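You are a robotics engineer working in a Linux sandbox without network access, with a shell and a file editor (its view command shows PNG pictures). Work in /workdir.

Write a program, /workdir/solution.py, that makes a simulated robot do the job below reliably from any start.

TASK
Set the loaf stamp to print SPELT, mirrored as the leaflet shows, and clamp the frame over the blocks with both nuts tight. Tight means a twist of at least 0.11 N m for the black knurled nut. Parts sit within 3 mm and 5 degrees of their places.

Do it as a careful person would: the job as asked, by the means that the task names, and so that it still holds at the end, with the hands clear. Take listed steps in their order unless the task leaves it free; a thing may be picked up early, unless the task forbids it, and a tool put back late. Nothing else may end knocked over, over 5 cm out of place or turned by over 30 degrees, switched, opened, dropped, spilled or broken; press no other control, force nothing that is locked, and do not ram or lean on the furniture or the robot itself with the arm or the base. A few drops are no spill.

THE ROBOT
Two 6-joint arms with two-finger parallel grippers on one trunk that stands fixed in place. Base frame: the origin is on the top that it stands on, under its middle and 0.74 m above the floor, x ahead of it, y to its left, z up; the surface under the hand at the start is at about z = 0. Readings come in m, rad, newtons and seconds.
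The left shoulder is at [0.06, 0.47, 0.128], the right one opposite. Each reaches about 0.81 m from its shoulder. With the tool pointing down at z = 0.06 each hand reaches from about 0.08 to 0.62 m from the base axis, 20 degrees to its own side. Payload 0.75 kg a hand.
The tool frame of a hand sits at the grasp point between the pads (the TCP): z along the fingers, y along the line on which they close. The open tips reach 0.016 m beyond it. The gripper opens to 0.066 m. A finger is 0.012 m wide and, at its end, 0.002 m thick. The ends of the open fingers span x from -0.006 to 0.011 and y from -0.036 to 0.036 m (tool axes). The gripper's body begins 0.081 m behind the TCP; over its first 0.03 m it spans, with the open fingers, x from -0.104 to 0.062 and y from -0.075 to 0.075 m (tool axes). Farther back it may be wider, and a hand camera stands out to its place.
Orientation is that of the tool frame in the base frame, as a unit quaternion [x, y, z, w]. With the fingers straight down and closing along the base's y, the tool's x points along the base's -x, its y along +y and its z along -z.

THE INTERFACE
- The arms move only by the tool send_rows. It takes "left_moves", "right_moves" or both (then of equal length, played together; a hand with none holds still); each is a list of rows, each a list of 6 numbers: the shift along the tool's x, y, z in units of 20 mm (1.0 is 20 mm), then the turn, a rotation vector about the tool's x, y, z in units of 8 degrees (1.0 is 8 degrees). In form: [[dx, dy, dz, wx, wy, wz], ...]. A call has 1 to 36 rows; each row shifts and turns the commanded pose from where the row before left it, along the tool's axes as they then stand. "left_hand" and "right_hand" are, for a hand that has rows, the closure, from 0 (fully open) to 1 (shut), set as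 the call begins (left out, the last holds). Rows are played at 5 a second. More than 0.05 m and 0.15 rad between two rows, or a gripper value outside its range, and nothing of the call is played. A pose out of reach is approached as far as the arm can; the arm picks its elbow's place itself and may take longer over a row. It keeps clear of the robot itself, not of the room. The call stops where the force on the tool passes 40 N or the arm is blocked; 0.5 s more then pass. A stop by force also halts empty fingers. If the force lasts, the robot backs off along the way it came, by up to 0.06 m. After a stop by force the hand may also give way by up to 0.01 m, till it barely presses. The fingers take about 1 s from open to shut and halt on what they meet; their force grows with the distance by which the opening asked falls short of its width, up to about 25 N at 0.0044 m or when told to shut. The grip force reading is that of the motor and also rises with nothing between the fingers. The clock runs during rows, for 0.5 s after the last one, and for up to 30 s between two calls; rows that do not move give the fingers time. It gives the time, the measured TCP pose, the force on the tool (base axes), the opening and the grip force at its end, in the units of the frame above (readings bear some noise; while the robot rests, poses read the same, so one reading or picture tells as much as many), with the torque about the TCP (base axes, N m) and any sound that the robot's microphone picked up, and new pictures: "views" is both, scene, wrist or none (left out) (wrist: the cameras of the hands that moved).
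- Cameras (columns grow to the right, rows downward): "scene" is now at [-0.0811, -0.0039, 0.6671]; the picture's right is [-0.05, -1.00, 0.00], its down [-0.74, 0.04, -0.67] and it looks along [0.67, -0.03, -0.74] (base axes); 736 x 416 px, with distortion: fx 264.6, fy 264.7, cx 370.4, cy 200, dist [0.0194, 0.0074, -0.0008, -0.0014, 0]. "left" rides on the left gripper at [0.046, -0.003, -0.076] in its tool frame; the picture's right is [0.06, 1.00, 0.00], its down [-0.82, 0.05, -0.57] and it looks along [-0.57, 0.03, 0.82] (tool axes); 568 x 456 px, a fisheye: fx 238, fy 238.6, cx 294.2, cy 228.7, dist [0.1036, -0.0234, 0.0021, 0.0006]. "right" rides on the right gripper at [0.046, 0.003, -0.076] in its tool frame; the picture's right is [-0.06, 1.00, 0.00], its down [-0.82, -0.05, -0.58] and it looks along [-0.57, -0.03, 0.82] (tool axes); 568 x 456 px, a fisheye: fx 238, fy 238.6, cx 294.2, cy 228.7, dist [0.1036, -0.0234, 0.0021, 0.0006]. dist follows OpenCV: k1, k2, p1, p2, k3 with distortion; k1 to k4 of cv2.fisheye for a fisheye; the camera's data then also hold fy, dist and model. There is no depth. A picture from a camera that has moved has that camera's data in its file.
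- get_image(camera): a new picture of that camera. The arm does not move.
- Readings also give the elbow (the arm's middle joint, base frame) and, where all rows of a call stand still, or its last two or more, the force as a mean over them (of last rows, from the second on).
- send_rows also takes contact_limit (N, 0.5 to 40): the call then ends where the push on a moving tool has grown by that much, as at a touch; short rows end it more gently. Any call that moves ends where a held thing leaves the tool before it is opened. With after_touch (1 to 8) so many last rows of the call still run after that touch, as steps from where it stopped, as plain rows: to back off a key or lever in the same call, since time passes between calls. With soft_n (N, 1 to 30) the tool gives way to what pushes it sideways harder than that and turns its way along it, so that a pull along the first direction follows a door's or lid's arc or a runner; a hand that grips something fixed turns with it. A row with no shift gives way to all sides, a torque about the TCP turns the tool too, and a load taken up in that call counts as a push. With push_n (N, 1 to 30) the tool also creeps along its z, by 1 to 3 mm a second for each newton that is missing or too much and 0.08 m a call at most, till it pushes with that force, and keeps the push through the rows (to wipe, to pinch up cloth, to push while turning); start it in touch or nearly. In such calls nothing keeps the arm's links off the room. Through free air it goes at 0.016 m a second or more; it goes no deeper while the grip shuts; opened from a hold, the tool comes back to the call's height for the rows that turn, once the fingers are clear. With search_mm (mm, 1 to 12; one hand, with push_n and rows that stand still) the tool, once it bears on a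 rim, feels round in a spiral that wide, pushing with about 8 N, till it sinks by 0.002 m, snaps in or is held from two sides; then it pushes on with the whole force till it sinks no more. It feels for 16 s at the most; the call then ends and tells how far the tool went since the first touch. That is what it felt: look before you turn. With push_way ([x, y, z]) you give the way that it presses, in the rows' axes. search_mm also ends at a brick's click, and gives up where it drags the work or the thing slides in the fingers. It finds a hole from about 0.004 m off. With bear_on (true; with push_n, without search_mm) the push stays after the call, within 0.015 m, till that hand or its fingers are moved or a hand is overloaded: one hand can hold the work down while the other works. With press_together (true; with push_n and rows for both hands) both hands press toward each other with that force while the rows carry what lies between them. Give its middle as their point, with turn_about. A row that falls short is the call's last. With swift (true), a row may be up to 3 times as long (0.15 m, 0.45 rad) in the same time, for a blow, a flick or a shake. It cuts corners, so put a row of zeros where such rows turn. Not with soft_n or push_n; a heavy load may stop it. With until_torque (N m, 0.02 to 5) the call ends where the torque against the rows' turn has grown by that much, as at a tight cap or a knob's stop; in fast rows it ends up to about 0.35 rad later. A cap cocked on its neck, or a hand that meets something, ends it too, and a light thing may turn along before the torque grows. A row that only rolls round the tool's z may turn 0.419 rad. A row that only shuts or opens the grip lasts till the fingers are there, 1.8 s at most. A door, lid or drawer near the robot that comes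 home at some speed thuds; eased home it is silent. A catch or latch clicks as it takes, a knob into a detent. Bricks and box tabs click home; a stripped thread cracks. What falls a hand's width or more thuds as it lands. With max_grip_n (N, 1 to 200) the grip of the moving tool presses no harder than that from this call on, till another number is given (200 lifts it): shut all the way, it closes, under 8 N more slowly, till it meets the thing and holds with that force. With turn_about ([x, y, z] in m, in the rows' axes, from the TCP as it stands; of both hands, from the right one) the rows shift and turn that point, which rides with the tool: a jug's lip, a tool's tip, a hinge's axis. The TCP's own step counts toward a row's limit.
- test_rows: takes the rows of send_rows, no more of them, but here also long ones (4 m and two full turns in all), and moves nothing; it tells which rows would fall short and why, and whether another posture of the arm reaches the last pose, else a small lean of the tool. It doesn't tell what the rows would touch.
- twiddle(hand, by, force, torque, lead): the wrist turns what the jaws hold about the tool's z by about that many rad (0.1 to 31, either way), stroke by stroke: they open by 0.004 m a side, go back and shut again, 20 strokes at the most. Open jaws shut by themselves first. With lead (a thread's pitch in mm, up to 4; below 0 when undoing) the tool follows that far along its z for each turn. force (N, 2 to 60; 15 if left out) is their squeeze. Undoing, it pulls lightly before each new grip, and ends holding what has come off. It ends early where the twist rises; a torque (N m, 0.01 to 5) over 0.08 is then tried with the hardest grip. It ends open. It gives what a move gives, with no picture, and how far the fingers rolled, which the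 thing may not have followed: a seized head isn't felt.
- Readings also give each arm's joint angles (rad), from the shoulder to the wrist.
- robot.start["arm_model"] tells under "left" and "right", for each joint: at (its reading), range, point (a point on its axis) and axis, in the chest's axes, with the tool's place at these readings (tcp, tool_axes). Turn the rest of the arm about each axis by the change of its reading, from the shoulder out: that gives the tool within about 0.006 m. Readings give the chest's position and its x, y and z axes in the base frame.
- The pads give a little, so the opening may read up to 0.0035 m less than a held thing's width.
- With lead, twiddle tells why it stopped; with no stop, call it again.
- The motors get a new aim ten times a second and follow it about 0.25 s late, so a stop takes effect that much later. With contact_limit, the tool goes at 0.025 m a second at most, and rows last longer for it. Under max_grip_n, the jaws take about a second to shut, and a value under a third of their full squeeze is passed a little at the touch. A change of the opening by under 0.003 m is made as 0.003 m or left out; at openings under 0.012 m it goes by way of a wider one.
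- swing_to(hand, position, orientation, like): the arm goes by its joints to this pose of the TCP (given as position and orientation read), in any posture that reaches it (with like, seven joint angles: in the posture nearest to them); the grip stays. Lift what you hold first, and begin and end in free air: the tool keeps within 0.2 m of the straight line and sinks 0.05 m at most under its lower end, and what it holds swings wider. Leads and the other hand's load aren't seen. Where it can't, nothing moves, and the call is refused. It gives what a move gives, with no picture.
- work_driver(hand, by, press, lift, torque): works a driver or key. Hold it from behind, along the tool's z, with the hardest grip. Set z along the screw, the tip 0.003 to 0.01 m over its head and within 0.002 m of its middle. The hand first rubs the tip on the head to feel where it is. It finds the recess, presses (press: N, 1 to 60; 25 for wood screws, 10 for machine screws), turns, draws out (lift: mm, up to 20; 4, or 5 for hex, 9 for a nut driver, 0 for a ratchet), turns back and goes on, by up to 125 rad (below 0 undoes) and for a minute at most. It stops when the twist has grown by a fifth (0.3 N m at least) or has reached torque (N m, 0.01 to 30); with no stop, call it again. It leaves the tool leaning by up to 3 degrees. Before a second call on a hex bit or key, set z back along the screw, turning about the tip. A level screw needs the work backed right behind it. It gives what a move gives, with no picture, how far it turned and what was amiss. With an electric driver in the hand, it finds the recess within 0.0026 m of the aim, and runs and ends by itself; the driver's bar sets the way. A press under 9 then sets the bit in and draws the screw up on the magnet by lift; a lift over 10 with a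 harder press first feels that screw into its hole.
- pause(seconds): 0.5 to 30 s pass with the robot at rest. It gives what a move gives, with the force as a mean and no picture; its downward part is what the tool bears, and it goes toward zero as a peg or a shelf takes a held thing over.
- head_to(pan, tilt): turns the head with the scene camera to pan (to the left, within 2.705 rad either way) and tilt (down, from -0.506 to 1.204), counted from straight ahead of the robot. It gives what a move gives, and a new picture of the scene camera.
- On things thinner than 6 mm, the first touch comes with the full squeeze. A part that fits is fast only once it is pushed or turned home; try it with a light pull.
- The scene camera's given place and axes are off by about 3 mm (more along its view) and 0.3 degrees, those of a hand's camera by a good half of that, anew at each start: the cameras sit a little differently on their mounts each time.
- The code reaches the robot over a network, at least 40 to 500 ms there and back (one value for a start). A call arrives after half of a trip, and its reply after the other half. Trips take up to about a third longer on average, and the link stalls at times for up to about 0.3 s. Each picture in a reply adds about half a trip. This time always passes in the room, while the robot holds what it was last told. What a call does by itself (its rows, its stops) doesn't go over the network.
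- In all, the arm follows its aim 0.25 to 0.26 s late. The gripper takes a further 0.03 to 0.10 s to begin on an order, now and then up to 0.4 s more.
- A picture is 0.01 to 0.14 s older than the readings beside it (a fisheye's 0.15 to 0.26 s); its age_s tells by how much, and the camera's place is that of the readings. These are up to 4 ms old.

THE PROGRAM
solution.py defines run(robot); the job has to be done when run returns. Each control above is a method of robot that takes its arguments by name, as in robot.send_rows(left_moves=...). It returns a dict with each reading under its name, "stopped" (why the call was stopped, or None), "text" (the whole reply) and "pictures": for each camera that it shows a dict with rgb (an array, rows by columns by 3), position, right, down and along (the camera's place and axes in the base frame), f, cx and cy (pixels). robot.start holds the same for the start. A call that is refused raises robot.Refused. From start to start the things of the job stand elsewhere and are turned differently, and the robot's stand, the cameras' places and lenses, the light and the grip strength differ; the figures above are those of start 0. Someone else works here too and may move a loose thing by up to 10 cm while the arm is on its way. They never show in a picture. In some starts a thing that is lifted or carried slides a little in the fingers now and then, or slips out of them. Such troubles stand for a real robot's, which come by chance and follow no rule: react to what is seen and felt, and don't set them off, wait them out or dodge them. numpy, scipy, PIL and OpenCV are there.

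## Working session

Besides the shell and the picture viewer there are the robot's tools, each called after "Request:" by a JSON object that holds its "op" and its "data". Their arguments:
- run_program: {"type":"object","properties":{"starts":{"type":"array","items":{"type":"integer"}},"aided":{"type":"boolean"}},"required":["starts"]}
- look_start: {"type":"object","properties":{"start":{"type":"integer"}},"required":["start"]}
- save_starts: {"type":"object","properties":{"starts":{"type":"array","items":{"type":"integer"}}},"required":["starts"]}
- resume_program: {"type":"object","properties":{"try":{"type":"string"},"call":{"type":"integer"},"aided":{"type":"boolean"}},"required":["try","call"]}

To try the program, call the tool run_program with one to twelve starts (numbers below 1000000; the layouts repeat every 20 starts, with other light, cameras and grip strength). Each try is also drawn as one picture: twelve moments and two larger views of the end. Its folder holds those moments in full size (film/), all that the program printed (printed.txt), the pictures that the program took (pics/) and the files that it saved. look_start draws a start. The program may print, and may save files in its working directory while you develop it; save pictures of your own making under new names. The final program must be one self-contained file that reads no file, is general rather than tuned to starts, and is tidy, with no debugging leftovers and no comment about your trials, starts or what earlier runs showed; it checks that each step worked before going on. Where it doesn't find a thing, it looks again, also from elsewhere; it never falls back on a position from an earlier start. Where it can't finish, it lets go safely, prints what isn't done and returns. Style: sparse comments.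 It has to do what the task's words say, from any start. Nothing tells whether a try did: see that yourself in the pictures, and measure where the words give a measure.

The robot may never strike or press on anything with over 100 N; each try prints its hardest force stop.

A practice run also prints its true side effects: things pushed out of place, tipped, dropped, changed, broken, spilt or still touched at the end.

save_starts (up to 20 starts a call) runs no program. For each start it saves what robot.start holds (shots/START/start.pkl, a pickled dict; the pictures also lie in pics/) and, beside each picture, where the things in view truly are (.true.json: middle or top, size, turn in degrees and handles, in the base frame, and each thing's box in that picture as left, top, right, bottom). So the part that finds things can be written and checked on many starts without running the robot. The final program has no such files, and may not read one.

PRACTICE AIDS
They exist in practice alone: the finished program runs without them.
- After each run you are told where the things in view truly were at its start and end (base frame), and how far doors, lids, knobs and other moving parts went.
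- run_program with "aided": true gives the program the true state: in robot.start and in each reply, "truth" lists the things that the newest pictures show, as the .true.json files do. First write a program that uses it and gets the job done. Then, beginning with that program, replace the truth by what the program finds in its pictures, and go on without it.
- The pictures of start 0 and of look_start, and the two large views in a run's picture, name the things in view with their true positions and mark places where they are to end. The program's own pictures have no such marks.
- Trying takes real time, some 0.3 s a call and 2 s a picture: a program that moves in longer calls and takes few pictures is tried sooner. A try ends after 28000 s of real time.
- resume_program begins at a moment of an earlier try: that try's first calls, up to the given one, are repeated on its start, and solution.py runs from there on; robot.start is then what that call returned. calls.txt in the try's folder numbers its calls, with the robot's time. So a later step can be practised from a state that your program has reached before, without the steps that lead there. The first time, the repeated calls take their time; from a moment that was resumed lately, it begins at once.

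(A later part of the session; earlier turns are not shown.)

```bash
cd /workdir && sed -n 420,1020p good_v3.py
```

```text
        normal = along[:, ::-1] * [-1, 1]
        normal *= np.where((toward * normal).sum(1) < 0, -1, 1)[:, None]
        steps = np.arange(-reach - 1.5, reach + 1.6, 0.5)
        line = uv[:, None] + steps[:, None] * normal[:, None]
        rgb = sum(sample(self.rgb, line + o * along[:, None]) for o in (-1.2, 0, 1.2)) / 3
        free = sample(self.free, line) > 0.99
        rise, level, steps = rgb[:, 4:] - rgb[:, :-4], (rgb[:, 4:] + rgb[:, :-4]).mean(2) / 2 + 5, steps[2:-2]
        tint = rgb[..., 2].sum(1, keepdims=True) / (rgb[..., 0].sum(1, keepdims=True) + 1)
        change, bluer = norm(rise) / 1.7, np.maximum(rise[..., 2] - 0.85 * tint * rise[..., 0], 0)
        rise = np.choose(e[:, 9:10].astype(int), [rise.mean(2), bluer + 0.3 * change, change])
        peak = (rise[:, 1:-1] >= rise[:, :-2]) & (rise[:, 1:-1] > rise[:, 2:]) & free[:, 5:-1] & free[:, 1:-5]
        strength = np.where(peak, (rise / level)[:, 1:-1], 0)
        n = np.arange(len(e))
        i = (strength * np.exp(-0.7 * (steps[1:-1] / reach) ** 2)).argmax(1)
        a, b, c = rise[n, i], rise[n, i + 1], rise[n, i + 2]
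        offset = steps[i + 1] + np.clip(0.25 * (a - c) / np.minimum(a - 2 * b + c, -1e-6), -0.5, 0.5)
        trust = np.clip(strength[n, i] / (0.3 if thing.kind in ('stock', 'nut') and reach > 3 else 0.08) - 0.3, 0, 1)
        return np.c_[e[:, :3], uv + offset[:, None] * normal, normal, e[:, 10], trust]


def fit(thing, views, spread, reaches=(6, 4, 2.5, 2), others=()):
    """Fits the thing's edges to the views, its pose being known within spread (its own axes).

    Gives the thing at the fitted pose, the share of its edges that were found, and how many were in sight.
    """
    prior, stiffness = thing.pose, np.diag((0.5 / np.asarray(spread, float)) ** 2)
    slack = 2.0 if thing.kind == 'nut' else 0.9
    for reach in reaches:
        found = [(v, v.find_edges(thing, reach, others)) for v in views]
        found = [(v, f) for v, f in found if len(f)]
        if not found:
            return thing, 0.0, 0
        weight, trust = np.vstack([f for _, f in found])[:, 7:].T
        for _ in range(3):
            errors, slopes = [], []
            for v, f in found:
                uv = v.project(apply(thing.pose, f[None, :, :3] + np.vstack([[0, 0, 0], np.eye(3)])[:, None] * 1e-5))
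                slope = ((uv[1:] - uv[0]) * f[:, 5:7]).sum(2).T / 1e-5
                errors.append(((f[:, 3:5] - uv[0]) * f[:, 5:7]).sum(1))
                slopes.append(np.c_[slope, np.cross(f[:, :3], slope)])
            error, slope = np.concatenate(errors), np.vstack(slopes)
            w = 0.25 * weight * trust / (1 + (error / max(slack - 0.2, 0.5 * reach - 0.5)) ** 2) ** 2
            step = np.linalg.solve(slope.T @ (slope * w[:, None]) + stiffness,
                                   slope.T @ (w * error) - stiffness @ twist(inv(prior) @ thing.pose))
            thing = thing.at(thing.pose @ pose(step[:3], step[3:]))
    return thing, (weight * trust * (np.abs(error) < slack)).sum() / weight.sum(), len(weight)


def spread(xy, z, tilt, yaw):
    return [xy * MM, xy * MM, z * MM, tilt * DEG, tilt * DEG, yaw * DEG]


def within(xy, x, y):
    return (np.abs(xy[..., 0]) < x) & (np.abs(xy[..., 1]) < y)



# ---------------------------------------------------------------- spotting things that stand upright

def outline_contrasts(kind, xy):
    """Pairs of where the thing is and where, right beside that, it is not."""
    if kind == 'board':
        body = within(xy, 0.42, 0.17)
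        return [(body & ~within(xy, 0.4, 0.15), within(xy, 0.44, 0.19) & ~body)]
    if kind == 'stock':
        body = within(xy, 0.141, 0.054)
        return [(body & ~within(xy, 0.12, 0.035), within(xy, 0.155, 0.066) & ~body)]
    body = within(xy - [0, 0.03, 0], 0.215, 0.02)
    return [(body, within(xy - [0, 0.022, 0], 0.24, 0.028) & ~body)]


def spot_outline(view, kind, middle, extent, turns):
    """The likeliest level place of a large thing within extent of middle, and its contrast there."""
    size, res = {'board': (0.5, 4 * MM), 'leaflet': (0.26, 3 * MM), 'stock': (0.17, 2 * MM)}[kind]
    n = round(size / res)
    xs, ys = (m + res * np.arange(-n - round(e / res), n + round(e / res) + 1) for m, e in zip(middle, extent))
    rgb, seen = view.colours(grid(xs, ys, middle[2] - (kind == 'stock') * STOCK_HEIGHT / 2))
    red, green, blue = np.moveaxis(np.log(rgb + 10), -1, 0)
    feature = {'board': blue, 'stock': red - 1.3 * green, 'leaflet': blue - red}[kind]
    feature = np.where(seen, feature, np.median(feature[seen])).astype(np.float32)
    cells, best = grid(*[res * np.arange(-n, n + 1)] * 2), (-np.inf, None)
    for turn in turns:
        scores = np.min([cv2.matchTemplate(feature, np.float32(a / a.sum() - b / b.sum()), cv2.TM_CCORR)
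                         for a, b in outline_contrasts(kind, apply(spin(EZ, -turn), cells))], 0)
        _, score, _, (i, j) = cv2.minMaxLoc(scores)
        if score > best[0]:
            best = score, pose((xs[i + n], ys[j + n], middle[2]), EZ * turn)
    return Thing(kind, best[1]), best[0]


def triangle_contrast(view, stock):
    """Above zero where the white triangle lies on the side that the stock's pose says."""
    spots = grid(np.linspace(-2, 2, 3) * MM, np.array([-40, -38, -36, 36, 38, 40]) * MM)
    rgb, seen = view.colours(apply(stock.pose, spots))
    return np.log((rgb[:3, :, 2].mean() + 5) / (rgb[3:, :, 2].mean() + 5)) if seen.all() else 0.0


def disc(radius):
    return cv2.getStructuringElement(cv2.MORPH_ELLIPSE, (2 * radius + 1,) * 2)


def ground_picture(view, z, reach=0.2):
    """The picture laid flat on a level at 1 mm a cell: the cells' places, colours, and which are seen."""
    cells = grid(*[c + np.arange(-reach, reach, MM) for c in view.camera[:2, 3]], z)
    rgb, seen = view.colours(cells)
    return cells, rgb, seen & (unit(view.camera[:3, 3] - cells)[..., 2] > 0.55)


def peaks(score, least, apart):
    at = np.argwhere((score > least) & (score >= cv2.dilate(score, disc(apart))))
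    return sorted(at, key=lambda p: -score[tuple(p)])


def ink_of(glyph, xy):
    return np.clip(0.5 - stroke_distance(glyph, xy) / (1.5 * MM), 0, 1)


def centred(rows):
    return unit(rows - rows.mean(-1, keepdims=True))


GLYPH_MASK = disc(14) > 0
GLYPH_GUESSES = [(g, a * DEG) for g in GLYPHS for a in range(0, 360, 10)]
GLYPH_INKS = centred(np.float32([ink_of(g, apply(spin(EZ, -a), grid(*[np.arange(-14, 15) * MM] * 2)[GLYPH_MASK]))
                                 for g, a in GLYPH_GUESSES]))


def likeness(view, block):
    """How well the top of the block shows its glyph, up to 1."""
    cells = grid(np.arange(-9.5, 10) * MM, np.arange(-12.5, 13) * MM, GLYPH_Z)
    rgb, seen = view.colours(apply(block.pose, cells))
    if seen.mean() < 0.8:
        return 0.0
    return -centred(rgb[seen, 0]) @ centred(ink_of(block.glyph, cells[seen]))


def spot_blocks(view, foot):
    """Blocks that show their glyph and stand at about this height, each with its likeness."""
    cells, rgb, seen = ground_picture(view, foot + GLYPH_Z)
    ink = 1 - (rgb[..., 0] + 3) / (cv2.morphologyEx(rgb[..., 0], cv2.MORPH_CLOSE, disc(5)) + 3)
    inside = cv2.erode(np.pad(seen[12:-12, 12:-12], 12).astype(np.uint8), disc(11))
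    found = []
    for row, column in peaks(cv2.GaussianBlur(ink * (ink > 0.3) * seen, (0, 0), 6) * inside, 0.06, 10)[:30]:
        patches = np.lib.stride_tricks.sliding_window_view(ink[row - 22:row + 23, column - 22:column + 23], (29, 29))
        scores = centred(patches[:, :, GLYPH_MASK]) @ GLYPH_INKS.T
        best, tried = (0, None), []
        for k in np.argsort(-scores.max((0, 1)))[:12]:
            glyph, turn = GLYPH_GUESSES[k]
            if scores[..., k].max() < 0.55 or len(tried) == 2 or glyph in tried:
                continue
            tried.append(glyph)
            i, j = np.unravel_index(scores[..., k].argmax(), scores.shape[:2])
            block = Thing('block', pose(cells[row + i - 8, column + j - 8] - EZ * GLYPH_Z, EZ * turn), glyph)
            block, share, _ = fit(block, [view], spread(3, 2, 0.01, 8), (3, 2))
            best = max(best, (likeness(view, block) * (share > 0.5), block), key=lambda b: b[0])
        if best[0] > 0.72:
            found.append(best)
    return found


def shows_end(view, frame):
    """Whether the edges of one of the frame's ends are where its pose says."""
    found = view.find_edges(frame, 2)
    found = found[(np.abs(found[:, 0]) > 0.132) | (np.abs(found[:, 0]) > 0.097) & (np.abs(found[:, 1]) < 0.015)]
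    if len(found) < 6:
        return False
    error = ((found[:, 3:5] - view.project(apply(frame.pose, found[:, :3]))) * found[:, 5:7]).sum(1)
    return np.mean(found[:, 8] * (np.abs(error) < 1)) > 0.45


def spot_nuts(view, foot):
    """Nuts that lie at about this height, each with the share of its outline that shows."""
    cells, rgb, seen = ground_picture(view, foot + NUT_TOP / 2)
    red = np.log(rgb[..., 0] + 5)
    body, beside = np.pad(disc(10), 12), disc(22) - np.pad(disc(17), 5)
    inside = cv2.erode(np.pad(seen[8:-8, 8:-8], 8).astype(np.uint8), disc(14))
    contrast = cv2.filter2D(red, -1, np.float32(beside / beside.sum() - body / body.sum()))
    found = []
    for row, column in peaks(contrast * inside, 0.7, 15)[:6]:
        nut = Thing('nut', pose(cells[row, column] - EZ * NUT_TOP / 2))
        nut, share, _ = fit(nut, [view], spread(4, 0.1, 0.01, 0.01), (5, 3, 3))
        if share > 0.7 and is_black(view, nut):
            found.append((share, nut))
    return found


def is_black(view, nut):
    rgb, seen = view.colours(apply(nut.pose, ring(8 * MM, NUT_TOP, 24)[0]))
    if seen.mean() < 0.3:
        return False
    red, green, _ = np.percentile(rgb[seen], 70, 0)
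    return red < 1.35 * green + 3 and red < 0.5 * np.percentile(view.rgb[view.free > 0, 0], 80)


# ---------------------------------------------------------------- spotting parts that lie any way up

def colour_votes(view, kind, board):
    """From -1 to 1 for each pixel, whether it has this kind's colour; the board's colour is the yardstick."""
    rgb, seen = view.colours(apply(board.pose, grid(np.arange(-0.4, 0.41, 0.01), np.arange(-0.16, 0.17, 0.01))))
    rgb = rgb[seen] if seen.any() else view.rgb[view.free > 0]
    light = np.median(rgb[rgb[:, 1] >= np.median(rgb[:, 1])], 0)
    red, green, blue = np.moveaxis(np.log((cv2.GaussianBlur(view.rgb, (0, 0), 0.7) + 4) / (light + 4)), -1, 0)
    if kind == 'block':
        yellow, shade = (green - blue - 1.06 * (red - green) - 0.042) / 0.025, np.clip(-1.25 - 2.5 * red, 0, 2)
        yellow -= cv2.medianBlur(np.uint8(np.clip(yellow + 1.2, 0, 2) * 100), 121) / 100  # shadows are yellowish too
        votes = np.clip(yellow, 0, np.clip(2 - shade, 0, 1)) + np.clip(yellow + 6 * shade, -1, 0)
        votes = cv2.morphologyEx(cv2.medianBlur(np.float32(votes), 5), cv2.MORPH_CLOSE, disc(3))
    elif kind == 'frame':
        votes = np.clip((blue - red - 0.2 * np.maximum(red, -0.4) - 0.07) / 0.08, -1, 1)
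    else:
        votes = np.clip(np.minimum((-1.0 - red) / 0.2, (blue - red) / 0.1 + 0.5), -1, 1)
    return np.float32(votes) * view.free


def stray_spots(view, kind, board, others):
    """Places, each with its strength, that have this kind's colour and that none of the other things explains."""
    cells, _, seen = ground_picture(view, BOARD_TOP)
    seen &= cv2.erode(view.unhidden(cells, others).astype(np.uint8), disc(3)) > 0
    seen &= within(apply(inv(board.pose), cells), 0.47, 0.27)
    mask = np.uint8(seen & (sample(colour_votes(view, kind, board), view.project(cells)) > 0.3))
    mask = cv2.morphologyEx(mask, cv2.MORPH_OPEN, disc(3 if kind == 'frame' else 5))
    size, least = {'block': (12, 0.35), 'nut': (8, 0.4), 'frame': (45, 0.08)}[kind]
    strength, eye = cv2.GaussianBlur(np.float32(mask), (0, 0), size), view.camera[:3, 3]
    return [(strength[tuple(p)], eye + (cells[tuple(p)] - eye) * (eye[2] - 0.03) / (eye[2] - BOARD_TOP))
            for p in peaks(strength, least, size)[:3]]


def vote_space(views, kind, board, others, cells):
    """For each cell in space, how well the views agree that it lies within a thing of this kind."""
    def spread_out(coarse):
        return coarse.repeat(2, 0).repeat(2, 1).repeat(2, 2)

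    votes, coarse = np.zeros(cells.shape[:-1], np.float32), cells[::2, ::2, ::2]
    for view in views:
        vote = sample(colour_votes(view, kind, board), view.project(cells).reshape(len(cells), -1, 2))
        telling, eye = view.unhidden(coarse, others), view.camera[:3, 3]
        if kind == 'frame':  # the leaflet and the walls are as grey as it is
            behind = eye + (coarse - eye) * (eye[2] - BOARD_TOP) / np.maximum(eye[2] - coarse[..., 2:], MM)
            telling &= within(apply(inv(board.pose), behind) + EY * 0.1, 0.6, 0.28)
        votes += np.minimum(vote.reshape(votes.shape), spread_out(telling) * 1.0) / len(views)
    for other in [board] + others:
        near = spread_out(other.distance(coarse)) < 4 * MM
        votes[near] = np.where(other.distance(cells[near]) < -3 * MM, -1, votes[near])
    return votes


def likely_poses(kind, votes, corner, res, rng):
    """Poses at which the part fills the voted space, found by climbing from many, the best first."""
    inner, outer = hull_points(kind), hull_points(kind, 5 * MM)
    points = np.vstack([inner, outer]) - MIDDLES[kind]
    penalty, wanted = (1, 14) if kind == 'frame' else (0.5, 40)
    weights = np.r_[np.full(len(inner), 1 / len(inner)), np.full(len(outer), -penalty / len(outer))]
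    size, count = np.ptp(points, axis=0) / 2, 3200
    scale = np.r_[np.sqrt(size / size.min()), 1 / norm(size * (1 - np.eye(3)))]
    chance = gaussian_filter(np.maximum(votes, 0) ** 3, 0.25 * norm(size) / res).ravel().astype(float) ** 2 + 1e-30
    at = np.c_[np.unravel_index(rng.choice(chance.size, count, p=chance / chance.sum()), votes.shape)] * res
    turns = rng.normal(size=(count, 4))
    if kind == 'frame':
        turns[:, :2] *= rng.choice([0, 0, 0.05, 0.2], (count, 1))
        at[::3, 2] = BOARD_TOP + FRAME_TOP / 2 - corner[2]
    turns = Rotation.from_quat(turns)
    stages = (1.8, 0.15 * norm(size)), (1.0, 0.06 * norm(size)), (0.6, 2 * MM), (0.5, MM)
    for stage, (blur, step) in enumerate(stages):
        field, best = gaussian_filter(votes, blur), np.full(len(at), -np.inf)
        if stage == 2 and kind != 'frame':
            flips = Rotation.create_group('O')[np.arange(len(at)) % 24]
            at, turns = at[np.arange(len(at)) // 24], turns[np.arange(len(at)) // 24] * flips
        for length in np.r_[0, np.linspace(1, 0.3, 30)] * step:
            moves = rng.normal(size=(len(at), 6)) * length * scale * (rng.random((len(at), 6)) < 0.4)
            new_at, new_turns = at + turns.apply(moves[:, :3]), turns * Rotation.from_rotvec(moves[:, 3:])
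            cells = (new_turns.as_matrix() @ points.T + new_at[..., None]) / res
            score = map_coordinates(field, cells.transpose(1, 0, 2), order=1, cval=-1) @ weights
            better = (score > best)[:, None]
< truncated lines 274-317 >
...t, board, others):
    """A part near the point that may lie any way up, or None."""
    reach, res = (0.2, 3 * MM) if kind == 'frame' else (0.066, 2 * MM)
    steps, corner = np.arange(2 * round(reach / res)) * res, np.r_[point[:2] - reach, -6 * MM]
    cells = corner + np.stack(np.meshgrid(steps, steps, np.arange(2 * round(0.066 / res)) * res, indexing='ij'), -1)
    others = [t for t in others if t.distance(point) < 2 * reach]
    votes, found = vote_space(views, kind, board, others, cells), []
    for seed in range(3):
        for score, place in likely_poses(kind, votes, corner, res, np.random.default_rng(seed)):
            if score > 0.35:
                thing, share, aligned = fit_jointly(usual_way(Thing(kind, place)), views, others)
                ink = ink_on_top(aligned, thing, others) if kind == 'block' else 0
                share *= kind != 'frame' or any(shows_end(view, thing) for view in aligned)
                share *= not any(t.kind == 'stock' and sinks_into(thing, t) for t in others)
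                found.append((share + 0.5 * score + 0.2 * ink, share, thing, aligned))
        _, share, thing, aligned = max(found, key=lambda f: f[0], default=(0, 0, None, None))
        read = kind == 'block' and found and with_glyph(thing, aligned, others)
        if read or share > 0.7 - 0.06 * seed:
            return read or usual_way(thing)
    return None


def with_glyph(block, views, others):
    """The block with its glyph, or None; a wanted block that lies is left unread till it has been stood up."""
    reads = [(score, read.at(block.pose @ read.pose)) for view in views
             for score, read in spot_blocks(view.moved(inv(block.pose)), 0) if norm(read.pose[:3, 3]) < 12 * MM]
    if not reads:
        return None
    read = fit_jointly(max(reads, key=lambda r: r[0])[1], views, others)[0]
    return read if tilt_of(read.pose) < 50 * DEG or read.glyph not in dict(SETTING).values() else None


def usual_way(thing):
    """Turns the axes of a nut or frame, which its shape leaves open, so that z points upward."""
    if thing.kind == 'block':
        return thing
    x, _, z = thing.pose[:3, :3].T
    z = z * (1 if z[2] > 0 else -1)
    x = unit(np.cross(np.cross(EZ, z + 1e-9), z)) if thing.kind == 'nut' else x
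    return thing.at(pose(thing.middle(), np.c_[x, np.cross(z, x), z]) @ shift(*-MIDDLES[thing.kind]))


# ---------------------------------------------------------------- the arms

JOINTS = [0, 1, 3, 4, 5, 6]
FULL_OPENING = 66 * MM
WRIST_BACK = 0.2
PLANNED_REACH = 0.591
GREATEST_REACH = 0.602
SHOULDER_STEP = 0.045  # rad a row; any faster, the shoulder trails the elbow and the tool dips
TIP = np.array([2, 0, 17]) * MM
DOWN = spin(EY, np.pi)
ROW_UNITS = np.repeat([20 * MM, 8 * DEG], 3)


class Arm:
    """Moves one hand by its joints, allowing for their friction and for the errors of their readings."""

    def __init__(self, robot, hand):
        self.robot, self.hand, self.side = robot, hand, 1 if hand == 'left' else -1
        model = robot.start['arm_model'][hand]
        self.axes = unit(np.array(model['axis'])[JOINTS])
        self.points = np.array(model['point'])[JOINTS] + robot.start['chest position']
        self.zero, self.limits = np.array(model['at'])[JOINTS], np.array(model['range'])[JOINTS]
        self.end = pose(np.add(model['tcp'], robot.start['chest position']),
                        Rotation.from_matrix(np.transpose(model['tool_axes'])).as_matrix())
        self.mount = inv(self.read_pose(robot.start)) @ camera_pose(robot.start['pictures'][hand])
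        self.errors = np.zeros(15)  # joint readings, place of the shoulder, seat of the camera
        self.bias, self.drag = np.zeros(6), np.zeros(6)
        self.sightings, self.command = [], None
        self.held = self.grip = self.taken_at = None
        self.note(robot.start)

    def chain(self, q):
        """The tool's pose by the model, and how it moves with each joint."""
        m, axes, points = np.eye(4), [], []
        for axis, point, angle in zip(self.axes, self.points, q - self.zero):
            axes.append(m[:3, :3] @ axis)
            points.append(apply(m, point))
            r = cv2.Rodrigues(axis * angle)[0]
            m = m @ pose(point - r @ point, r)
        m = m @ self.end
        return m, np.c_[np.cross(axes, m[:3, 3] - points), axes].T

    def tool(self, q=None, errors=None):
        errors = self.errors if errors is None else errors
        return shift(*errors[6:9]) @ self.chain((self.q if q is None else q) + errors[:6])[0]

    def camera(self, q, errors):
        return self.tool(q, errors) @ pose(errors[9:12], errors[12:]) @ self.mount

    def joints_for(self, goal, near=None, reach=GREATEST_REACH):
        """The joint readings at which the tool truly has this pose, or None."""
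        goal = shift(*-self.errors[6:9]) @ goal
        if not 0.83 - reach < norm(apply(goal, -EZ * WRIST_BACK) - self.points[1]) < reach:
            return None
        q = (self.zero if near is None else near) + self.errors[:6]
        for _ in range(25):
            m, slopes = self.chain(q)
            roll = yaw_of(inv(m) @ goal)
            q[5] += roll * np.sign(slopes[3:, 5] @ m[:3, 2])
            error = np.r_[goal[:3, 3] - m[:3, 3], rotvec(goal @ inv(m @ spin(EZ, roll)))]
            if norm(error) < 2e-6:
                q -= self.errors[:6]
                if near is None:
                    q[5] = (q[5] + np.pi) % (2 * np.pi) - np.pi
                room = np.minimum(q - self.limits[:, 0], self.limits[:, 1] - q).min()
                return q if room > (0.1 if reach < GREATEST_REACH else 0.01) and q[4] > 0.2 else None
            step = np.linalg.solve(slopes, error)
            q += step * min(1, 0.4 / np.abs(step).max())
        return None

    def reaches(self, goal):
        return self.joints_for(goal, reach=PLANNED_REACH) is not None

    def read_pose(self, reply):
        return pose(reply[self.hand + '_position'], Rotation.from_quat(reply[self.hand + '_orientation']).as_matrix())

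    def note(self, reply):
        """Takes in a reply; the pose reading is finer than the joint readings and sharpens them."""
        self.reply, self.width = reply, reply[self.hand + '_width']
        q = np.array(reply[self.hand + '_joint angles'])[JOINTS]
        (m, slopes), read = self.chain(q), self.read_pose(reply)
        weights = np.repeat([6, 1], 3)
        error = np.r_[read[:3, 3] - m[:3, 3], rotvec(read @ inv(m))] * weights
        self.q = q + np.linalg.lstsq(np.vstack([slopes * weights[:, None], np.eye(6)]),
                                     np.r_[error, np.zeros(6)], rcond=None)[0]

    def lead(self, q, way):
        """By how much the command must lead the joints to move them this way (0 leaves them at rest)."""
        lever = norm((apply(self.chain(q)[0], -EZ * WRIST_BACK) - self.points[1])[:2])
        sag = np.array([0, 4.5 - 65 * lever, -4, 0, 0, 0]) * 1e-3
        friction = np.array([2, 6.5 + 29 * lever, 6.8, 3, 3, 3]) * 1e-3
        return sag + self.bias + way * (friction + self.drag)

    def take_command(self):
        """Makes the commanded pose a known one, as is needed at first and after a stop."""
        m = self.chain(self.q + self.lead(self.q, 0))[0]
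        self.note(self.robot.swing_to(hand=self.hand, position=m[:3, 3].tolist(),
                                      orientation=Rotation.from_matrix(m[:3, :3]).as_quat().tolist(),
                                      like=list(self.reply[self.hand + '_joint angles'])))
        self.command = m

    def send(self, commands, picture=False, opening=None, **options):
        if self.command is None:
            self.take_command()
        rows = []
        for goal in commands:
            step = twist(inv(self.command) @ goal)
            for left in range(int(max(norm(step[:3]) / 0.047, norm(step[3:]) / 0.145)) + 1, 0, -1):
                step = twist(inv(self.command) @ goal) / left
                rows.append((step / ROW_UNITS).tolist())
                self.command = self.command @ pose(step[:3], step[3:])
        while rows:
            batch, rows = rows[:36], rows[36:]
            if picture and not rows:
                options['views'] = 'wrist'
            if not self.play(batch, opening, **options):
                why = self.reply['stopped'] or 'out of reach'
                trouble = Blocked if 'force' in why or 'blocked' in why else Trouble
                raise trouble('the %s arm stopped: %s' % (self.hand, why))

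    def play(self, rows, opening=None, **options):
        """Sends rows as they are and tells whether all were played."""
        if opening is not None:
            options[self.hand + '_hand'] = float(np.clip(1 - opening / FULL_OPENING, 0, 1))
        command, self.command = self.command, None
        self.note(self.robot.send_rows(**{self.hand + '_moves': rows}, **options))
        if self.reply['stopped'] or 'out of reach' in self.reply['text']:
            return False
        self.command = command
        return True

    def roll(self, angle, step, wait=0, rest=0, **options):
        """Turns the wrist alone, with so many still rows before and after."""
        count = int(np.ceil(abs(angle) / step))
        if self.command is not None:
            self.command = self.command @ spin(EZ, angle)
        still, turning = [[0] * 6], [[0] * 5 + [angle / count / ROW_UNITS[5]]]
        return self.play(still * wait + turning * count + still * rest, **options)

    def torque(self):
        return self.reply[self.hand + '_ft_torque'][2]

    def line(self, start, goal, speed):
        """Joint readings along a straight way of the tool."""
        end = self.joints_for(goal, start if norm(rotvec(inv(self.tool(start)) @ goal)) < 0.1 else None)
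        if end is None:
            raise Trouble('a place is out of the %s arm\'s reach' % self.hand)
        a, b = self.tool(start)[:3, 3], goal[:3, 3]
        turn = max(norm(rotvec(inv(self.tool(start)) @ goal)), abs(end - start)[5] - abs(end - start)[0])
        count, path = int(max(norm(b - a) / speed, turn / 0.13)) + 1, []
        for t in np.arange(1, count) / count:
            q = start + (end - start) * t
            on_line = self.joints_for(pose(a + (b - a) * t, self.tool(q)[:3, :3]), q)
            path.append(q if on_line is None else on_line)
        return [q for a, b in zip([start] + path, path + [end])
                for q in np.linspace(a, b, int(abs(b - a)[1] / SHOULDER_STEP) + 2)[1:]]

    def move(self, *goals, speed=0.03, free=True, picture=False, **options):
        """Takes the tool through the goals; moves through free air also teach the joints' friction."""
        commands, q, way = [], self.q, np.zeros(6)
        for goal in goals:
            start, path = q, self.line(q, goal, speed)
            moving = np.abs(np.array(path) - start).max(0) > 4e-4
            for point in path + path[-1:]:
                way = np.where(np.abs(point - q) > 1e-5, np.sign(point - q), way) * moving
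                commands.append(self.chain(point + self.lead(point, way))[0])
                q = point
        self.send(commands + commands[-1:] * 2 + [self.chain(q + self.lead(q, 0))[0]], picture, **options)
        short = np.clip(q - self.q, -0.02, 0.02) * np.abs(way)
        if free:
            self.bias += 0.2 * short
            self.drag = np.clip(self.drag + 0.08 * short * way, -0.003, 0.01)
        return self.view() if picture else None

    def miss(self, goal, point=TIP):
        return apply(self.tool(), point) - apply(goal, point)

    def settle(self, goal, within=0.7 * MM, height=2 * MM, speed=0.015):
        """Moves to the goal and goes on correcting, with a growing allowance, till the fingertips are there."""
        for slack in 1 + 0.04 * np.arange(10) ** 2:
            miss, turn = self.miss(goal) / slack, norm(rotvec(inv(goal) @ self.tool())) / slack
            if norm(miss[:2]) < within and abs(miss[2]) < height and turn < 8 * within:
                return
            self.move(goal, speed=speed)
        self.command = None
        raise Trouble('the %s hand does not get to its place' % self.hand)

    def fingers(self, opening, rows=4):
        if self.command is None:
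            self.take_command()
        self.send([self.command] * rows, opening=opening)

    def view(self):
        picture = (self.reply['pictures'] or self.robot.get_image(camera=self.hand)['pictures'])[self.hand]
        return View(picture, self.camera(self.q, self.errors), self.tool(), self.width)

    def learn(self, view, seen, true):
        """Refits the arm's errors to one more picture in which a thing of known pose was seen."""
        self.sightings.append((self.q, inv(view.camera) @ seen, true))
        expected = np.r_[[0.012] * 3, [0.06] * 3, [0.012] * 3, [0.0025] * 3, [0.004] * 3]

        def misfit(errors):
            return np.concatenate([errors / expected] + [
                twist(inv(true) @ self.camera(q, errors) @ seen) / spread(0.3, 0.5, 0.2, 0.12)
                for q, seen, true in self.sightings])

        self.errors = least_squares(misfit, self.errors, x_scale=expected, loss='soft_l1', f_scale=2).x
        if np.abs(misfit(self.errors)).max() > 12:
            self.sightings, self.errors = [], np.zeros(15)
            raise Trouble('the pictures of the %s hand disagree' % self.hand)


def hand_points(opening):
    """Points over the fingers and the gripper's body, each with the room that it should keep."""
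    rows = []
    for h in np.r_[0:40:4, 40:70:8] * MM:
        for x in np.linspace(-4 * MM - 0.5 * h, 8 * MM + 0.3 * h, 5):
            for y in (opening / 2, opening / 2 + 2 * MM + 0.37 * h):
                rows += [(x, side * y, TIP[2] - h, 0.5 * MM + 0.08 * h) for side in (-1, 1)]
    for z in (-0.081, -0.14):
        body = grid(np.linspace(-0.104, 0.062, 10), np.linspace(-0.075, 0.075, 9), z)
        rows += [(*p, 8 * MM) for p in body.reshape(-1, 3)]
    rows += [(x, y, -0.068, 5 * MM) for x in (0.03, 0.046, 0.062) for y in (-0.015, 0, 0.015)]
    return np.array(rows)


# ---------------------------------------------------------------- the job

TRAVEL_HEIGHT = 122 * MM
LEAST_LIFT = 110 * MM
STROKE = 70 * DEG
THREAD_START = 5.5 * MM
NUT_OPENING = 32 * MM
SNUG = 0.14  # N m at which the quick strokes end
TIGHT = 0.21  # N m over the wrist's friction, with a margin for the coarse reading

# Heights over a part's place: of the highest rim on which it may catch, at which it comes to rest,
# and below which it counts as in.
RIMS = {'block': (POCKET_DEPTH, 0, 2 * MM), 'frame': (BLOCK_TOP + 2 * MM - POCKET_DEPTH, 0, 2 * MM),
        'nut': (STUD_TOP - FRAME_TOP, THREAD_START, 9 * MM)}
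# How a held part may lie otherwise than it was gripped, and the reaches of the fit that measures it.
HELD_FITS = {'block': (np.multiply(spread(3, 3, 3, 1), [1, 0.25, 1, 0.33, 1, 1]), (8, 5, 3, 2, 2)),
             'frame': (np.multiply(spread(3, 3, 3, 1), [0.1, 0.25, 1, 0.33, 1, 1]), (8, 5, 3, 2, 2)),
```

```bash
cd /workdir && sed -n 1190,1460p good_v3.py
```

```text
        stock, share, count = best(starts, spread(4, 2, 0.7, 2), (6, 4, 3, 2, 2))
        return stock if share > least and count > 40 else None

    def follow_stock(self, view, others=()):
        """Brings the stock's pose up to date from a hand's picture; gives it as seen."""
        stock = self.see_stock(view, others) or self.see_stock(view, others, 4 * DEG)
        if not stock or tilt_of(stock.pose) > 3 * DEG:
            raise Trouble('the stock is not where it was')
        self.stock.pose = levelled(stock.pose, self.stock.pose[2, 3])
        return stock.pose

    def calibrate(self, arm):
        """Learns the arm's errors from pictures of the stock taken in different postures."""
        row = self.stock.pose[:3, 0] * np.sign(self.stock.pose[1, 0]) * arm.side
        inward = np.arctan2(-row[1], -row[0]) + next(self.asides) * DEG / 2
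        across = inward + arm.side * np.pi / 2
        for out, distance, yaw, lean in ((0.08, 0.12, across, 0), (0.08, 0.1, across, 30), (0.11, 0.11, inward, 30),
                                         (0.04, 0.07, inward, 0), (0.06, 0.08, across + arm.side * 1.3, 0),
                                         (0.12, 0.08, across, -10), (0.09, 0.09, (inward + across) / 2, 15)):
            if len(arm.sightings) == 5:
                return
            view = self.look(arm, self.stock.pose[:3, 3] + row * out, distance, yaw, lean * DEG)
            stocks = (self.see_stock(view, wobble=wobble * DEG, least=0.78) for wobble in (2, 4.5, 7) if view)
            stock = next(filter(None, stocks), None)
            if stock:
                arm.learn(view, stock.pose, self.stock.pose)
        if len(arm.sightings) < 3:
            raise Trouble('the %s hand cannot make out the stock' % arm.hand)

    def remember(self, thing, score):
        thing.score = score
        rivals = [t for t in self.loose if t.kind == thing.kind
                  and (t.kind == 'frame' or norm(t.middle() - thing.middle()) < 18 * MM)]
        if all(t.score < score for t in rivals):
            self.loose = [t for t in self.loose if t not in rivals] + [thing]

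    def forget(self, thing, lost=True):
        self.loose = [t for t in self.loose if t is not thing]
        if lost:
            self.last_seen[thing.kind, thing.glyph] = thing.middle()

    def notice(self, view):
        """Takes note of the blocks and nuts that stand upright on the board."""
        for score, thing in spot_blocks(view, BOARD_TOP) + spot_nuts(view, BOARD_TOP):
            clear = all(t.distance(thing.middle()) > 9 * MM for t in self.things() if t.kind in ('stock', 'frame'))
            if clear and within(apply(inv(self.board.pose), thing.middle()), 0.42, 0.17):
                self.remember(thing, score)

    def look_down(self, point):
        ahead = yaw_of(self.board.pose) + np.pi / 2
        view = self.look(self.arm_at(point), np.r_[point[:2], 0.042], 0.115, ahead, 10 * DEG)
        if view:
            self.notice(view)
        return view

    def examine(self, kind, point):
        """Looks at a spot from several sides for a part that may lie any way up."""
        over_stock = within(apply(inv(self.stock.pose), point), 0.16, 0.065)
        point = np.r_[point[:2], 0.065 if over_stock else 0.03]
        arms = sorted(self.arms, key=lambda arm: arm is not self.arm_at(point))
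        aside, distance = next(self.asides), 0.13 if kind == 'frame' else 0.09
        sights = np.array([(85, 40), (0, 45), (0, -10), (-85, 40), (-50, 20), (50, 20), (0, 15)]) + [aside, 0]
        views = (self.look(arm, point, distance, np.arctan2(*(point - arm.points[1])[1::-1]) + turn, lean)
                 for arm in arms for turn, lean in sights * DEG)
        views = list(itertools.islice(filter(None, views), 4))
        thing = len(views) > 1 and spot_stray(views, kind, point, self.board, self.things(self.board))
        if thing:
            self.remember(thing, 1.0)

    def search(self, kind, start, enough):
        """Looks for parts of this kind at the start, if there is one, then all over the board and around it."""
        rounds = [apply(self.board.pose, grid(along, ahead, 0.03).reshape(-1, 3)) for along, ahead in (
            ((-0.28, -0.09, 0.09, 0.28), (-0.08, 0.04, 0.16)), ((-0.4, -0.2, 0, 0.2, 0.4), (-0.19, -0.03, 0.09, 0.22)))]
        tried = []
        for points in rounds if start is None else [[start]] + rounds:
            views = []
            for point in sorted(points, key=lambda p: p[1] if start is None else norm(p - start)):
                views.append(self.look_down(point))
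                if enough():
                    return
            spots = [spot for view in filter(None, views)
                     for spot in stray_spots(view, kind, self.board, self.things(self.board))]
            for _, spot in sorted(spots, key=lambda s: -s[0])[:5] + [(0, start)] * (len(points) == 1):
                if all(norm((spot - other)[:2]) > 0.03 for other in tried):
                    tried.append(spot)
                    self.examine(kind, spot)
                    if enough():
                        return

    def find(self, kind, glyph, count, near):
        """The handiest of the so many loose parts of this kind, or a fallen block that may be one of them."""
        def known(glyph):
            return [t for t in self.loose if t.kind == kind and t.glyph == glyph]

        def enough():
            return len(known(glyph)) >= count or glyph and known(None)

        if not enough():
            self.search(kind, self.last_seen.get((kind, glyph)), enough)
        choice = known(glyph) if len(known(glyph)) >= count else known(None) or known(glyph)
        if not choice:
            raise Trouble('the %s is not in sight' % (glyph + ' block' if glyph else kind))
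        self.last_seen.pop((kind, glyph), None)
        return min(choice, key=lambda t: norm(t.middle() - near) - (t.score > 0.85))

    # ---- taking and putting

    def effort(self, arm, grip, place, thing):
        """What it costs to hold the thing at this place with this grip; None if it can't be done."""
        tool = place @ grip.tool
        if tool[2, 2] > -0.45 or abs(tool[2, 1]) > 0.72:
            return None
        if not (arm.reaches(tool) and arm.reaches(shift(z=max(LEAST_LIFT - tool[2, 3], 0.02)) @ tool)):
            return None
        room = self.room(tool, grip.points, thing)
        return None if room < -4 * MM else max(0, -room) / MM * 2.5 + tilt_of(DOWN @ tool) / (20 * DEG) + grip.cost / 2

    def holds(self, thing, place, ways):
        """Those of the ways, each an arm and a grip, in which the thing can be held at this place, with their costs."""
        costs = {way: self.effort(*way, place, thing) for way in ways}
        return {way: cost for way, cost in costs.items() if cost is not None}

    def free_places(self, thing, turn, near):
        """Places on the board with room for the thing when it is turned so, the nearest first."""
        cells = apply(self.board.pose, grid(np.arange(-0.36, 0.37, 0.02), np.arange(-0.135, 0.14, 0.02)).reshape(-1, 3))
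        points = apply(turn, hull_points(thing.kind)[::3]) + cells[:, None]
        room = np.min([t.distance(points) for t in self.things(thing) if t is not self.board], (0, 2))
        cells = cells[(room > 25 * MM) & within(apply(inv(self.board.pose), points), 0.405, 0.16).all(1)]
        return [shift(*cell) @ turn for cell in cells[np.argsort(norm(cells[:, :2] - near))]]

    def stopovers(self, thing, rests):
        turns = [spin(EZ, yaw_of(self.board.pose) + a * DEG) @ rest for rest in rests for a in range(0, 360, 45)]
        return [place for turn in turns for y in (0, 0.18, -0.18)
                for place in self.free_places(thing, turn, (0.26, y))[:1]]

    def plan(self, thing, goals, fits):
        """The arm, grip and place of the next move, and whether that place is a goal; None if there is no way."""
        def cheapest(takes, puts):
            moves = [(takes[way] + cost + self.preference(thing, way[1], place), *way, place)
                     for place, holds in puts for way, cost in holds.items() if way in takes]
            return min(moves, key=lambda move: move[0], default=(np.inf,))

        def relay(takes):
            return cheapest(takes, [(place, {way: cost + rest + RELAY_COST
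                                             for way, cost in self.holds(thing, place, takes).items()})
                                    for place, rest in onward if rest < np.inf])

        ways = list(itertools.product(self.arms, GRIPS[thing.kind]))
        takes = self.holds(thing, thing.pose, ways)
        puts = [(goal, self.holds(thing, goal, [w for w in ways if fits(*w, goal @ w[1].tool)])) for goal in goals]
        last = {way: cost for _, holds in puts for way, cost in holds.items()}
        if not takes or not last:
            return None
        direct = cheapest(takes, puts if thing.glyph or thing.kind != 'block' else [])
        if direct[0] < min(takes.values()) + min(last.values()) + RELAY_COST:
            return *direct[1:], True
        onward = [(place, cheapest(self.holds(thing, place, last), puts)[0])
                  for place in self.stopovers(thing, [shift()])]
        best = min(direct, relay(takes), key=lambda move: move[0])
        if best[0] < np.inf:
            return *best[1:], best is direct
        firsts = [cheapest(takes, [(place, self.holds(thing, place, takes))])
                  for place in self.stopovers(thing, LYING[thing.kind])]
        for first in sorted(firsts, key=lambda move: move[0]):
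            if first[0] < np.inf and relay(self.holds(thing, first[3], ways))[0] < 30:
                return *first[1:], False
        return None

    def preference(self, thing, grip, place):
        """A little is added for turning on the way, and where the camera would look away from the stock."""
        tool = place @ grip.tool
        return (0.1 * abs(yaw_of(inv(thing.pose) @ place))
                + 0.3 * (tool[:2, 0] @ (self.stock.pose[:2, 3] - tool[:2, 3]) > 0))

    def see(self, thing, view):
        """Fits a thing where it is believed to lie; None if it isn't there."""
        others = self.occluders(thing)
        if thing.kind == 'block':
            seen, share, _ = fit(thing, [view], spread(6, 3, 3, 8) if thing.glyph else spread(2, 2, 2, 2),
                                 (7, 4, 3, 2, 2), others)
            good = likeness(view, seen) > 0.75 if thing.glyph else share > 0.45
        elif thing.kind == 'nut':
            if tilt_of(thing.pose) > 5 * DEG:
                free = spread(2, 2, 1, 0.01)
            elif self.stock.distance(thing.middle()) < 2 * MM:
                free = spread(0.4, 5, 0.01, 0.01)
            else:
                free = spread(8, 0.1, 0.01, 0.01)
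            seen, share, _ = fit(thing, [view], free, (10, 6, 4, 4), others)
            good = share > 0.5 and is_black(view, seen)
        else:
            seen, share, _ = fit(thing, [view], spread(3, 1.5, 0.5, 2), (9, 6, 4, 2, 2), others)
            good = share > 0.6
        return seen if good else None

    def take(self, arm, thing, grip):
        """Looks at the thing from close above and grips it."""
        view = self.travel(arm, shift(z=0.055) @ thing.pose @ grip.tool, picture=True)
        seen = self.see(thing, view)
        self.forget(thing)
        if not seen or gap(seen.pose, thing.pose) > 0.01 or thing.kind == 'frame' and not shows_end(view, seen):
            self.notice(view)
            raise Trouble('the %s is not where it was' % thing.kind)
        thing.pose = levelled(seen.pose) if tilt_of(seen.pose) < 2 * DEG else seen.pose
        self.reach_down(arm, thing.pose @ grip.tool, grip.opening)
        arm.fingers(0)
        if not -4 * MM < arm.width - grip.width < 2 * MM:
            self.let_go(arm, grip.opening)
            raise Trouble('the fingers missed the %s' % thing.kind)
        del self.last_seen[thing.kind, thing.glyph]
        arm.held, arm.grip, arm.taken_at = thing.at(inv(arm.tool()) @ thing.pose), grip, thing.pose
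        arm.held.pose[1, 3] -= apply(arm.held.pose, grip.spot)[1]

    def reach_down(self, arm, tool, opening, within=1.2 * MM):
        """Brings the open fingers to the pose along their own direction."""
        above = tool @ shift(z=-0.024)
        arm.move(above, opening=opening)
        arm.settle(above, 2 * MM, 4 * MM)
        arm.move(tool, speed=0.012, free=False)
        if arm.miss(tool)[2] > 7 * MM:
            raise Trouble('something is under the fingers')
        arm.settle(tool, within, 1.2 * MM)

    def let_go(self, arm, opening, picture=False):
        arm.fingers(opening)
        arm.held = None
        return arm.move(shift(z=0.04) @ arm.tool(), speed=0.015, picture=picture)

    def check_hold(self, arm):
        if arm.held and arm.width < arm.grip.width - 8 * MM:
            thing, arm.held = arm.held, None
            self.forget(thing.at(arm.tool() @ thing.pose))
            raise Trouble('the %s slipped from the fingers' % thing.kind)

    def put_down(self, arm, place):
        thing, tool = arm.held, place @ inv(arm.held.pose)
        self.travel(arm, shift(z=0.012) @ tool)
        self.check_hold(arm)
        arm.move(shift(z=-1.5 * MM) @ tool, speed=0.006, free=False)
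        self.let_go(arm, arm.grip.opening)
        if thing.glyph or thing.kind != 'block':
            self.remember(thing.at(place), 0.9)

    def fetch(self, name, kind, glyph, count, goals, fits):
        """Gets the part into a hand that can put it at one of the goals; gives the arm and the goal.

        A part that is found sitting at a goal stays there, and no arm is given.
        """
        for _ in range(6):
            places = [self.stock.pose @ goal for goal in goals]
            thing = self.find(kind, glyph, count, places[0][:3, 3])
            for goal, place in zip(goals, places):
                if thing.glyph == glyph and sits(thing, place):
                    self.forget(thing, lost=False)
                    self.stock.parts[name] = thing.at(goal)
                    return None, goal
            move = self.plan(thing, places, fits)
            if not move:
                self.forget(thing)
                break
            arm, grip, place, final = move
            self.take(arm, thing, grip)
            if final:
                return arm, inv(self.stock.pose) @ place
            self.put_down(arm, place)
            self.last_seen[kind, glyph] = place[:3, 3]
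        raise Trouble('the %s could not be brought within reach' % kind)

    def see_held(self, arm, view):
        """Measures how the thing lies in the fingers; a block may have slid far or swung between them."""
        held, tips = arm.held.at(view.tool @ arm.held.pose), view.tool @ shift(*TIP)
```

```bash
cd /workdir && cat runs/047_start101/printed.txt | head -30; grep -n -i "nut" runs/047_start101/log.txt | cut -c1-220 | head -50
```

```text
the nut is not where it was
the nut is not where it was
the right arm stopped: stopped in row 1 (right hand): the held thing left the tool; the commanded pose is now the measured one
the nut slipped from the fingers
The stamp is set and clamped.
calls 374 t 1124.4 cpu 64 10:30 9:45 8:59 7:74 6:89 5:98 4:119 3:130 2:146 1:270 0:373
1:[6]   stock 0.99 453 [ 8.1 -3.5  5.1][-2.3 -3.4  2.6] walnut sta d[-2.  -8.6  5.1] yaw 3.0 tilt 4.1/0
3:[7]   stock 0.93 443 [ 2.  -0.1  1.8][-0.2 -0.1 -0.2] walnut sta d[ 1.6 -2.1  1.8] yaw 0.1 tilt 0.2/0
5:[8]   stock 0.86 465 [ 1.8 -1.3 -2.6][ 0.1  0.2 -0.2] walnut sta d[ 0.4 -1.9 -2.6] yaw 0.2 tilt 0.2/0
7:[9]   stock 0.97 408 [0.7 0.6 0.5][-0.1 -0.4 -0.1] walnut sta d[ 2.3 -0.8  0.5] yaw 0.2 tilt 0.4/0
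9:[10]   stock 0.99 216 [-0.1 -0.5  0. ][-0.  -0.2 -0.1] walnut sta d[ 1.1 -0.   0. ] yaw 0.3 tilt 0.2/0
11:[15]   stock 0.97 464 [-8.7  0.9 -1.6][2.8 0.4 1.4] walnut sta d[ 2.8  8.6 -1.5] yaw 1.8 tilt 2.9/0
13:[16]   stock 0.92 440 [-0.9 -0.7  1.5][-0.1  0.1  0.4] walnut sta d[0.9 0.8 1.5] yaw 0.8 tilt 0.2/0
15:[17]   stock 0.90 465 [-2.7  1.4  0.6][ 0.8  0.4 -0.4] walnut sta d[3.1 2.6 0.6] yaw -0.0 tilt 0.9/0
17:[18]   stock 0.95 411 [-0.1 -0.4  0.4][ 0.1  0.2 -0. ] walnut sta d[ 1.2 -0.   0.4] yaw 0.3 tilt 0.2/0
19:[19]   stock 0.99 218 [ 0.1  0.8 -0.5][ 0.2 -0.  -0. ] walnut sta d[ 2.4 -0.2 -0.5] yaw 0.3 tilt 0.2/0
46:[30] found nut None 0.98 black knur d[ 3.4  0.5 -0.5] yaw 90.0 tilt 0.0/0
47:[30] found nut None 1.00 black knur d[ 4.   1.3 -0.5] yaw -8.0 tilt 0.0/0
54:[37]   stock 0.91 282 [-0.2 -0.7  0.4][-0.1 -0.4 -0.1] walnut sta d[1.  0.  0.4] yaw 0.2 tilt 0.4/0
56:[40]   stock 0.90 290 [-0.7 -0.4  0.5][-0.2 -0.3 -0. ] walnut sta d[0.5 0.7 0.5] yaw 0.2 tilt 0.3/0
59:[45]   stock 0.94 387 [0.2 0.  0.5][-0.1 -0.4  0. ] walnut sta d[0.6 0.5 0.5] yaw 0.2 tilt 0.4/0
67:[53]   stock 0.83 250 [1.  0.9 0.4][-0.2  0.2  0.2] walnut sta d[ 1.4 -0.2  0.4] yaw 0.4 tilt 0.3/0
69:[54]   stock 0.85 247 [ 1.  -0.4  0.1][-0.2  0.1  0. ] walnut sta d[ 1.  -1.2  0.1] yaw 0.4 tilt 0.2/0
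72:[59]   stock 0.87 353 [-0.4 -0.  -0.5][-0.   0.1 -0. ] walnut sta d[ 1.  -0.8 -0.5] yaw 0.4 tilt 0.1/0
80:[66]   stock 0.88 189 [-0. -0. -0.][0.4 0.2 0. ] walnut sta d[ 1.  -1.2 -0. ] yaw 0.4 tilt 0.4/0
82:[67]   stock 0.89 215 [-1.3  0.8  0.3][-0.1  0.3 -0.1] walnut sta d[1.7 0.1 0.3] yaw 0.3 tilt 0.3/0
85:[74]   stock 0.90 380 [ 0.4 -0.4 -0.7][-0.2  0.3  0. ] walnut sta d[ 1.3 -0.3 -0.7] yaw 0.4 tilt 0.3/0
93:[83]   stock 0.78 264 [0.5 0.5 0.2][-0.4  0.1 -0.1] walnut sta d[ 2.2 -0.3  0.2] yaw 0.3 tilt 0.4/0
95:[84]   stock 0.78 260 [ 0.2 -0.1  0.4][-0.5  0.1  0. ] walnut sta d[ 2.1 -0.6  0.4] yaw 0.3 tilt 0.5/0
98:[89]   stock 0.83 428 [0.1 0.3 0.3][-0.4  0.  -0.1] walnut sta d[ 2.4 -0.7  0.3] yaw 0.3 tilt 0.4/0
106:[94]   stock 0.91 327 [-0.5  0.   0.1][-0.2 -0.4  0. ] walnut sta d[ 2.2 -0.1  0.1] yaw 0.3 tilt 0.4/0
108:[95]   stock 0.88 330 [-0.3 -0.4  0.3][-0.3 -0.4 -0.1] walnut sta d[1.7 0.1 0.3] yaw 0.3 tilt 0.5/0
111:[98]   stock 0.82 501 [0.3 0.4 0.2][-0.4 -0.3  0.1] walnut sta d[ 2.1 -0.2  0.2] yaw 0.3 tilt 0.5/0
122:[115]   stock 0.94 330 [ 0.3  0.1 -0.1][-0.3 -0.3  0.1] walnut sta d[ 1.8 -0.2 -0.1] yaw 0.4 tilt 0.4/0
124:[116]   stock 0.89 308 [-0.3 -0.1 -0.1][-0.3 -0.4  0. ] walnut sta d[ 1.7  0.1 -0.1] yaw 0.4 tilt 0.5/0
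127:[119]   stock 0.82 496 [0.6 0.2 0.1][-0.4 -0.4 -0.1] walnut sta d[ 1.9 -0.5  0.1] yaw 0.2 tilt 0.6/0
135:[124]   stock 0.81 318 [ 0.1 -0.1  0.4][-0.4 -0.4 -0.1] walnut sta d[1.6 0.  0.4] yaw 0.3 tilt 0.6/0
137:[125]   stock 0.95 245 [ 0.1 -0.1  0.3][-0.2 -0.4  0. ] walnut sta d[ 1.6 -0.1  0.3] yaw 0.3 tilt 0.4/0
140:[130]   stock 0.94 424 [ 0.  -0.2  0. ][-0.4 -0.3 -0.1] walnut sta d[ 1.3 -0.1  0. ] yaw 0.2 tilt 0.5/0
144:[131]   stock 0.84 653 [0.2 1.2 0.3][0.1 0.2 0.2] walnut sta d[ 2.8 -0.2  0.3] yaw 0.5 tilt 0.3/0
163:[136]   stock 0.92 401 [ 0.4  0.3 -0.4][-0.6 -0.4 -0. ] walnut sta d[ 1.8 -0.5 -0.4] yaw 0.3 tilt 0.7/0
164:[137]   stock 0.97 431 [-0.8 -0.2  0. ][-0.5 -0.2  0. ] walnut sta d[1.6 0.3 0. ] yaw 0.3 tilt 0.5/0
165:[138]   stock 0.96 49 [-1.2  2.4 -2. ][ 1.4  0.2 -0.3] walnut sta d[ 4.2  1.6 -2. ] yaw -0.1 tilt 1.4/0
166:[138]   SIDE True [-0.4  0.8  0.7][-0.1 -0.2  0.2] keeper fra d[ 3.2  1.4 -2.4] yaw 0.1 tilt 1.0/0 walnut sta d[ 4.2  1.6 -2. ] yaw -0.1 tilt 1.4/0
168:[138]   stock 0.96 431 [-0.  0.  0.][-0.5 -0.2  0. ] walnut sta d[1.6 0.3 0. ] yaw 0.3 tilt 0.5/0
172:[146]   stock 0.94 611 [ 0.9  0.3 -0.1][-0.3 -0.3  0. ] walnut sta d[ 2.  -0.6 -0.1] yaw 0.3 tilt 0.4/0
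176:[146] PLAN nut None at [491. -95.  12.] right turn 330 lean 15 cost 0.0 to [257.  -9.  12.] RELAY
177:[148]   see nut None 0.00  False black knur d[16.  47.3 -0.5] yaw -90.0 tilt 0.0/0
178:[148] PRINT the nut is not where it was
179:[150] PLAN nut None at [482. -33.  12.] right turn 90 lean 15 cost 0.0 to [257.  -9.  12.] RELAY
180:[151]   see nut None 0.00  False black knur d[  4.5 -36.6  -0.5] yaw -0.0 tilt 0.0/0
181:[151] PRINT the nut is not where it was
182:[156] PLAN nut None at [480.   4.  12.] right turn 90 lean 30 cost 0.0 to [257.  -9.  12.] RELAY
183:[158]   see nut None 0.95  True black knur d[ 1.8  0.3 -0.5] yaw -0.0 tilt 0.0/0
186:[165] PRINT the nut slipped from the fingers
187:[171] PLAN nut None at [254.  -9.  12.] right turn 90 lean 0 cost 0.0 to [367. -46.  52.] final
```

```bash
cd /workdir && tail -5 src/c_vision.py | cat -A | cut -c1-80; head -5 src/d_spot.py | cat -A | cut -c1-80; cat build.sh
```

```text
    return thing, (weight * trust * (np.abs(error) < slack)).sum() / weight.sum(
$
$
def spread(xy, z, tilt, yaw):$
    return [xy * MM, xy * MM, z * MM, tilt * DEG, tilt * DEG, yaw * DEG]$
$
$
def within(xy, x, y):$
    return (np.abs(xy[..., 0]) < x) & (np.abs(xy[..., 1]) < y)$
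$
#!/bin/sh
cd /workdir; cat src/*.py > core.py
```

```bash
cd /workdir && sed -n 1,10p src/d_spot.py | cat -A | cut -c1-80; python3 - <<'E'
import re
p='src/d_spot.py'
s=open(p).read()
s2=s.replace("\n\n\n\n#","\n\n\n#")
print(s!=s2)
open(p,'w').write(s2)
E
./final.sh; python3 lint.py solution.py; diff solution.py good_v3.py; cp solution.py good_v4.py; ./devmode.sh; cat solution.py
```

```text
$
$
def within(xy, x, y):$
    return (np.abs(xy[..., 0]) < x) & (np.abs(xy[..., 1]) < y)$
$
$
$
# ---------------------------------------------------------------- spotting thin
$
def outline_contrasts(kind, xy):$
True
1718 solution.py
unused local board_edges {'fine', 'eye'}
unused local frame_edges {'eye'}
unused local nut_edges {'fine'}
False 1719
475a476
> 
import sys
sys.path.insert(0,'/workdir')
import harness
def run(robot):
    harness.drive(robot,ov=False)
```

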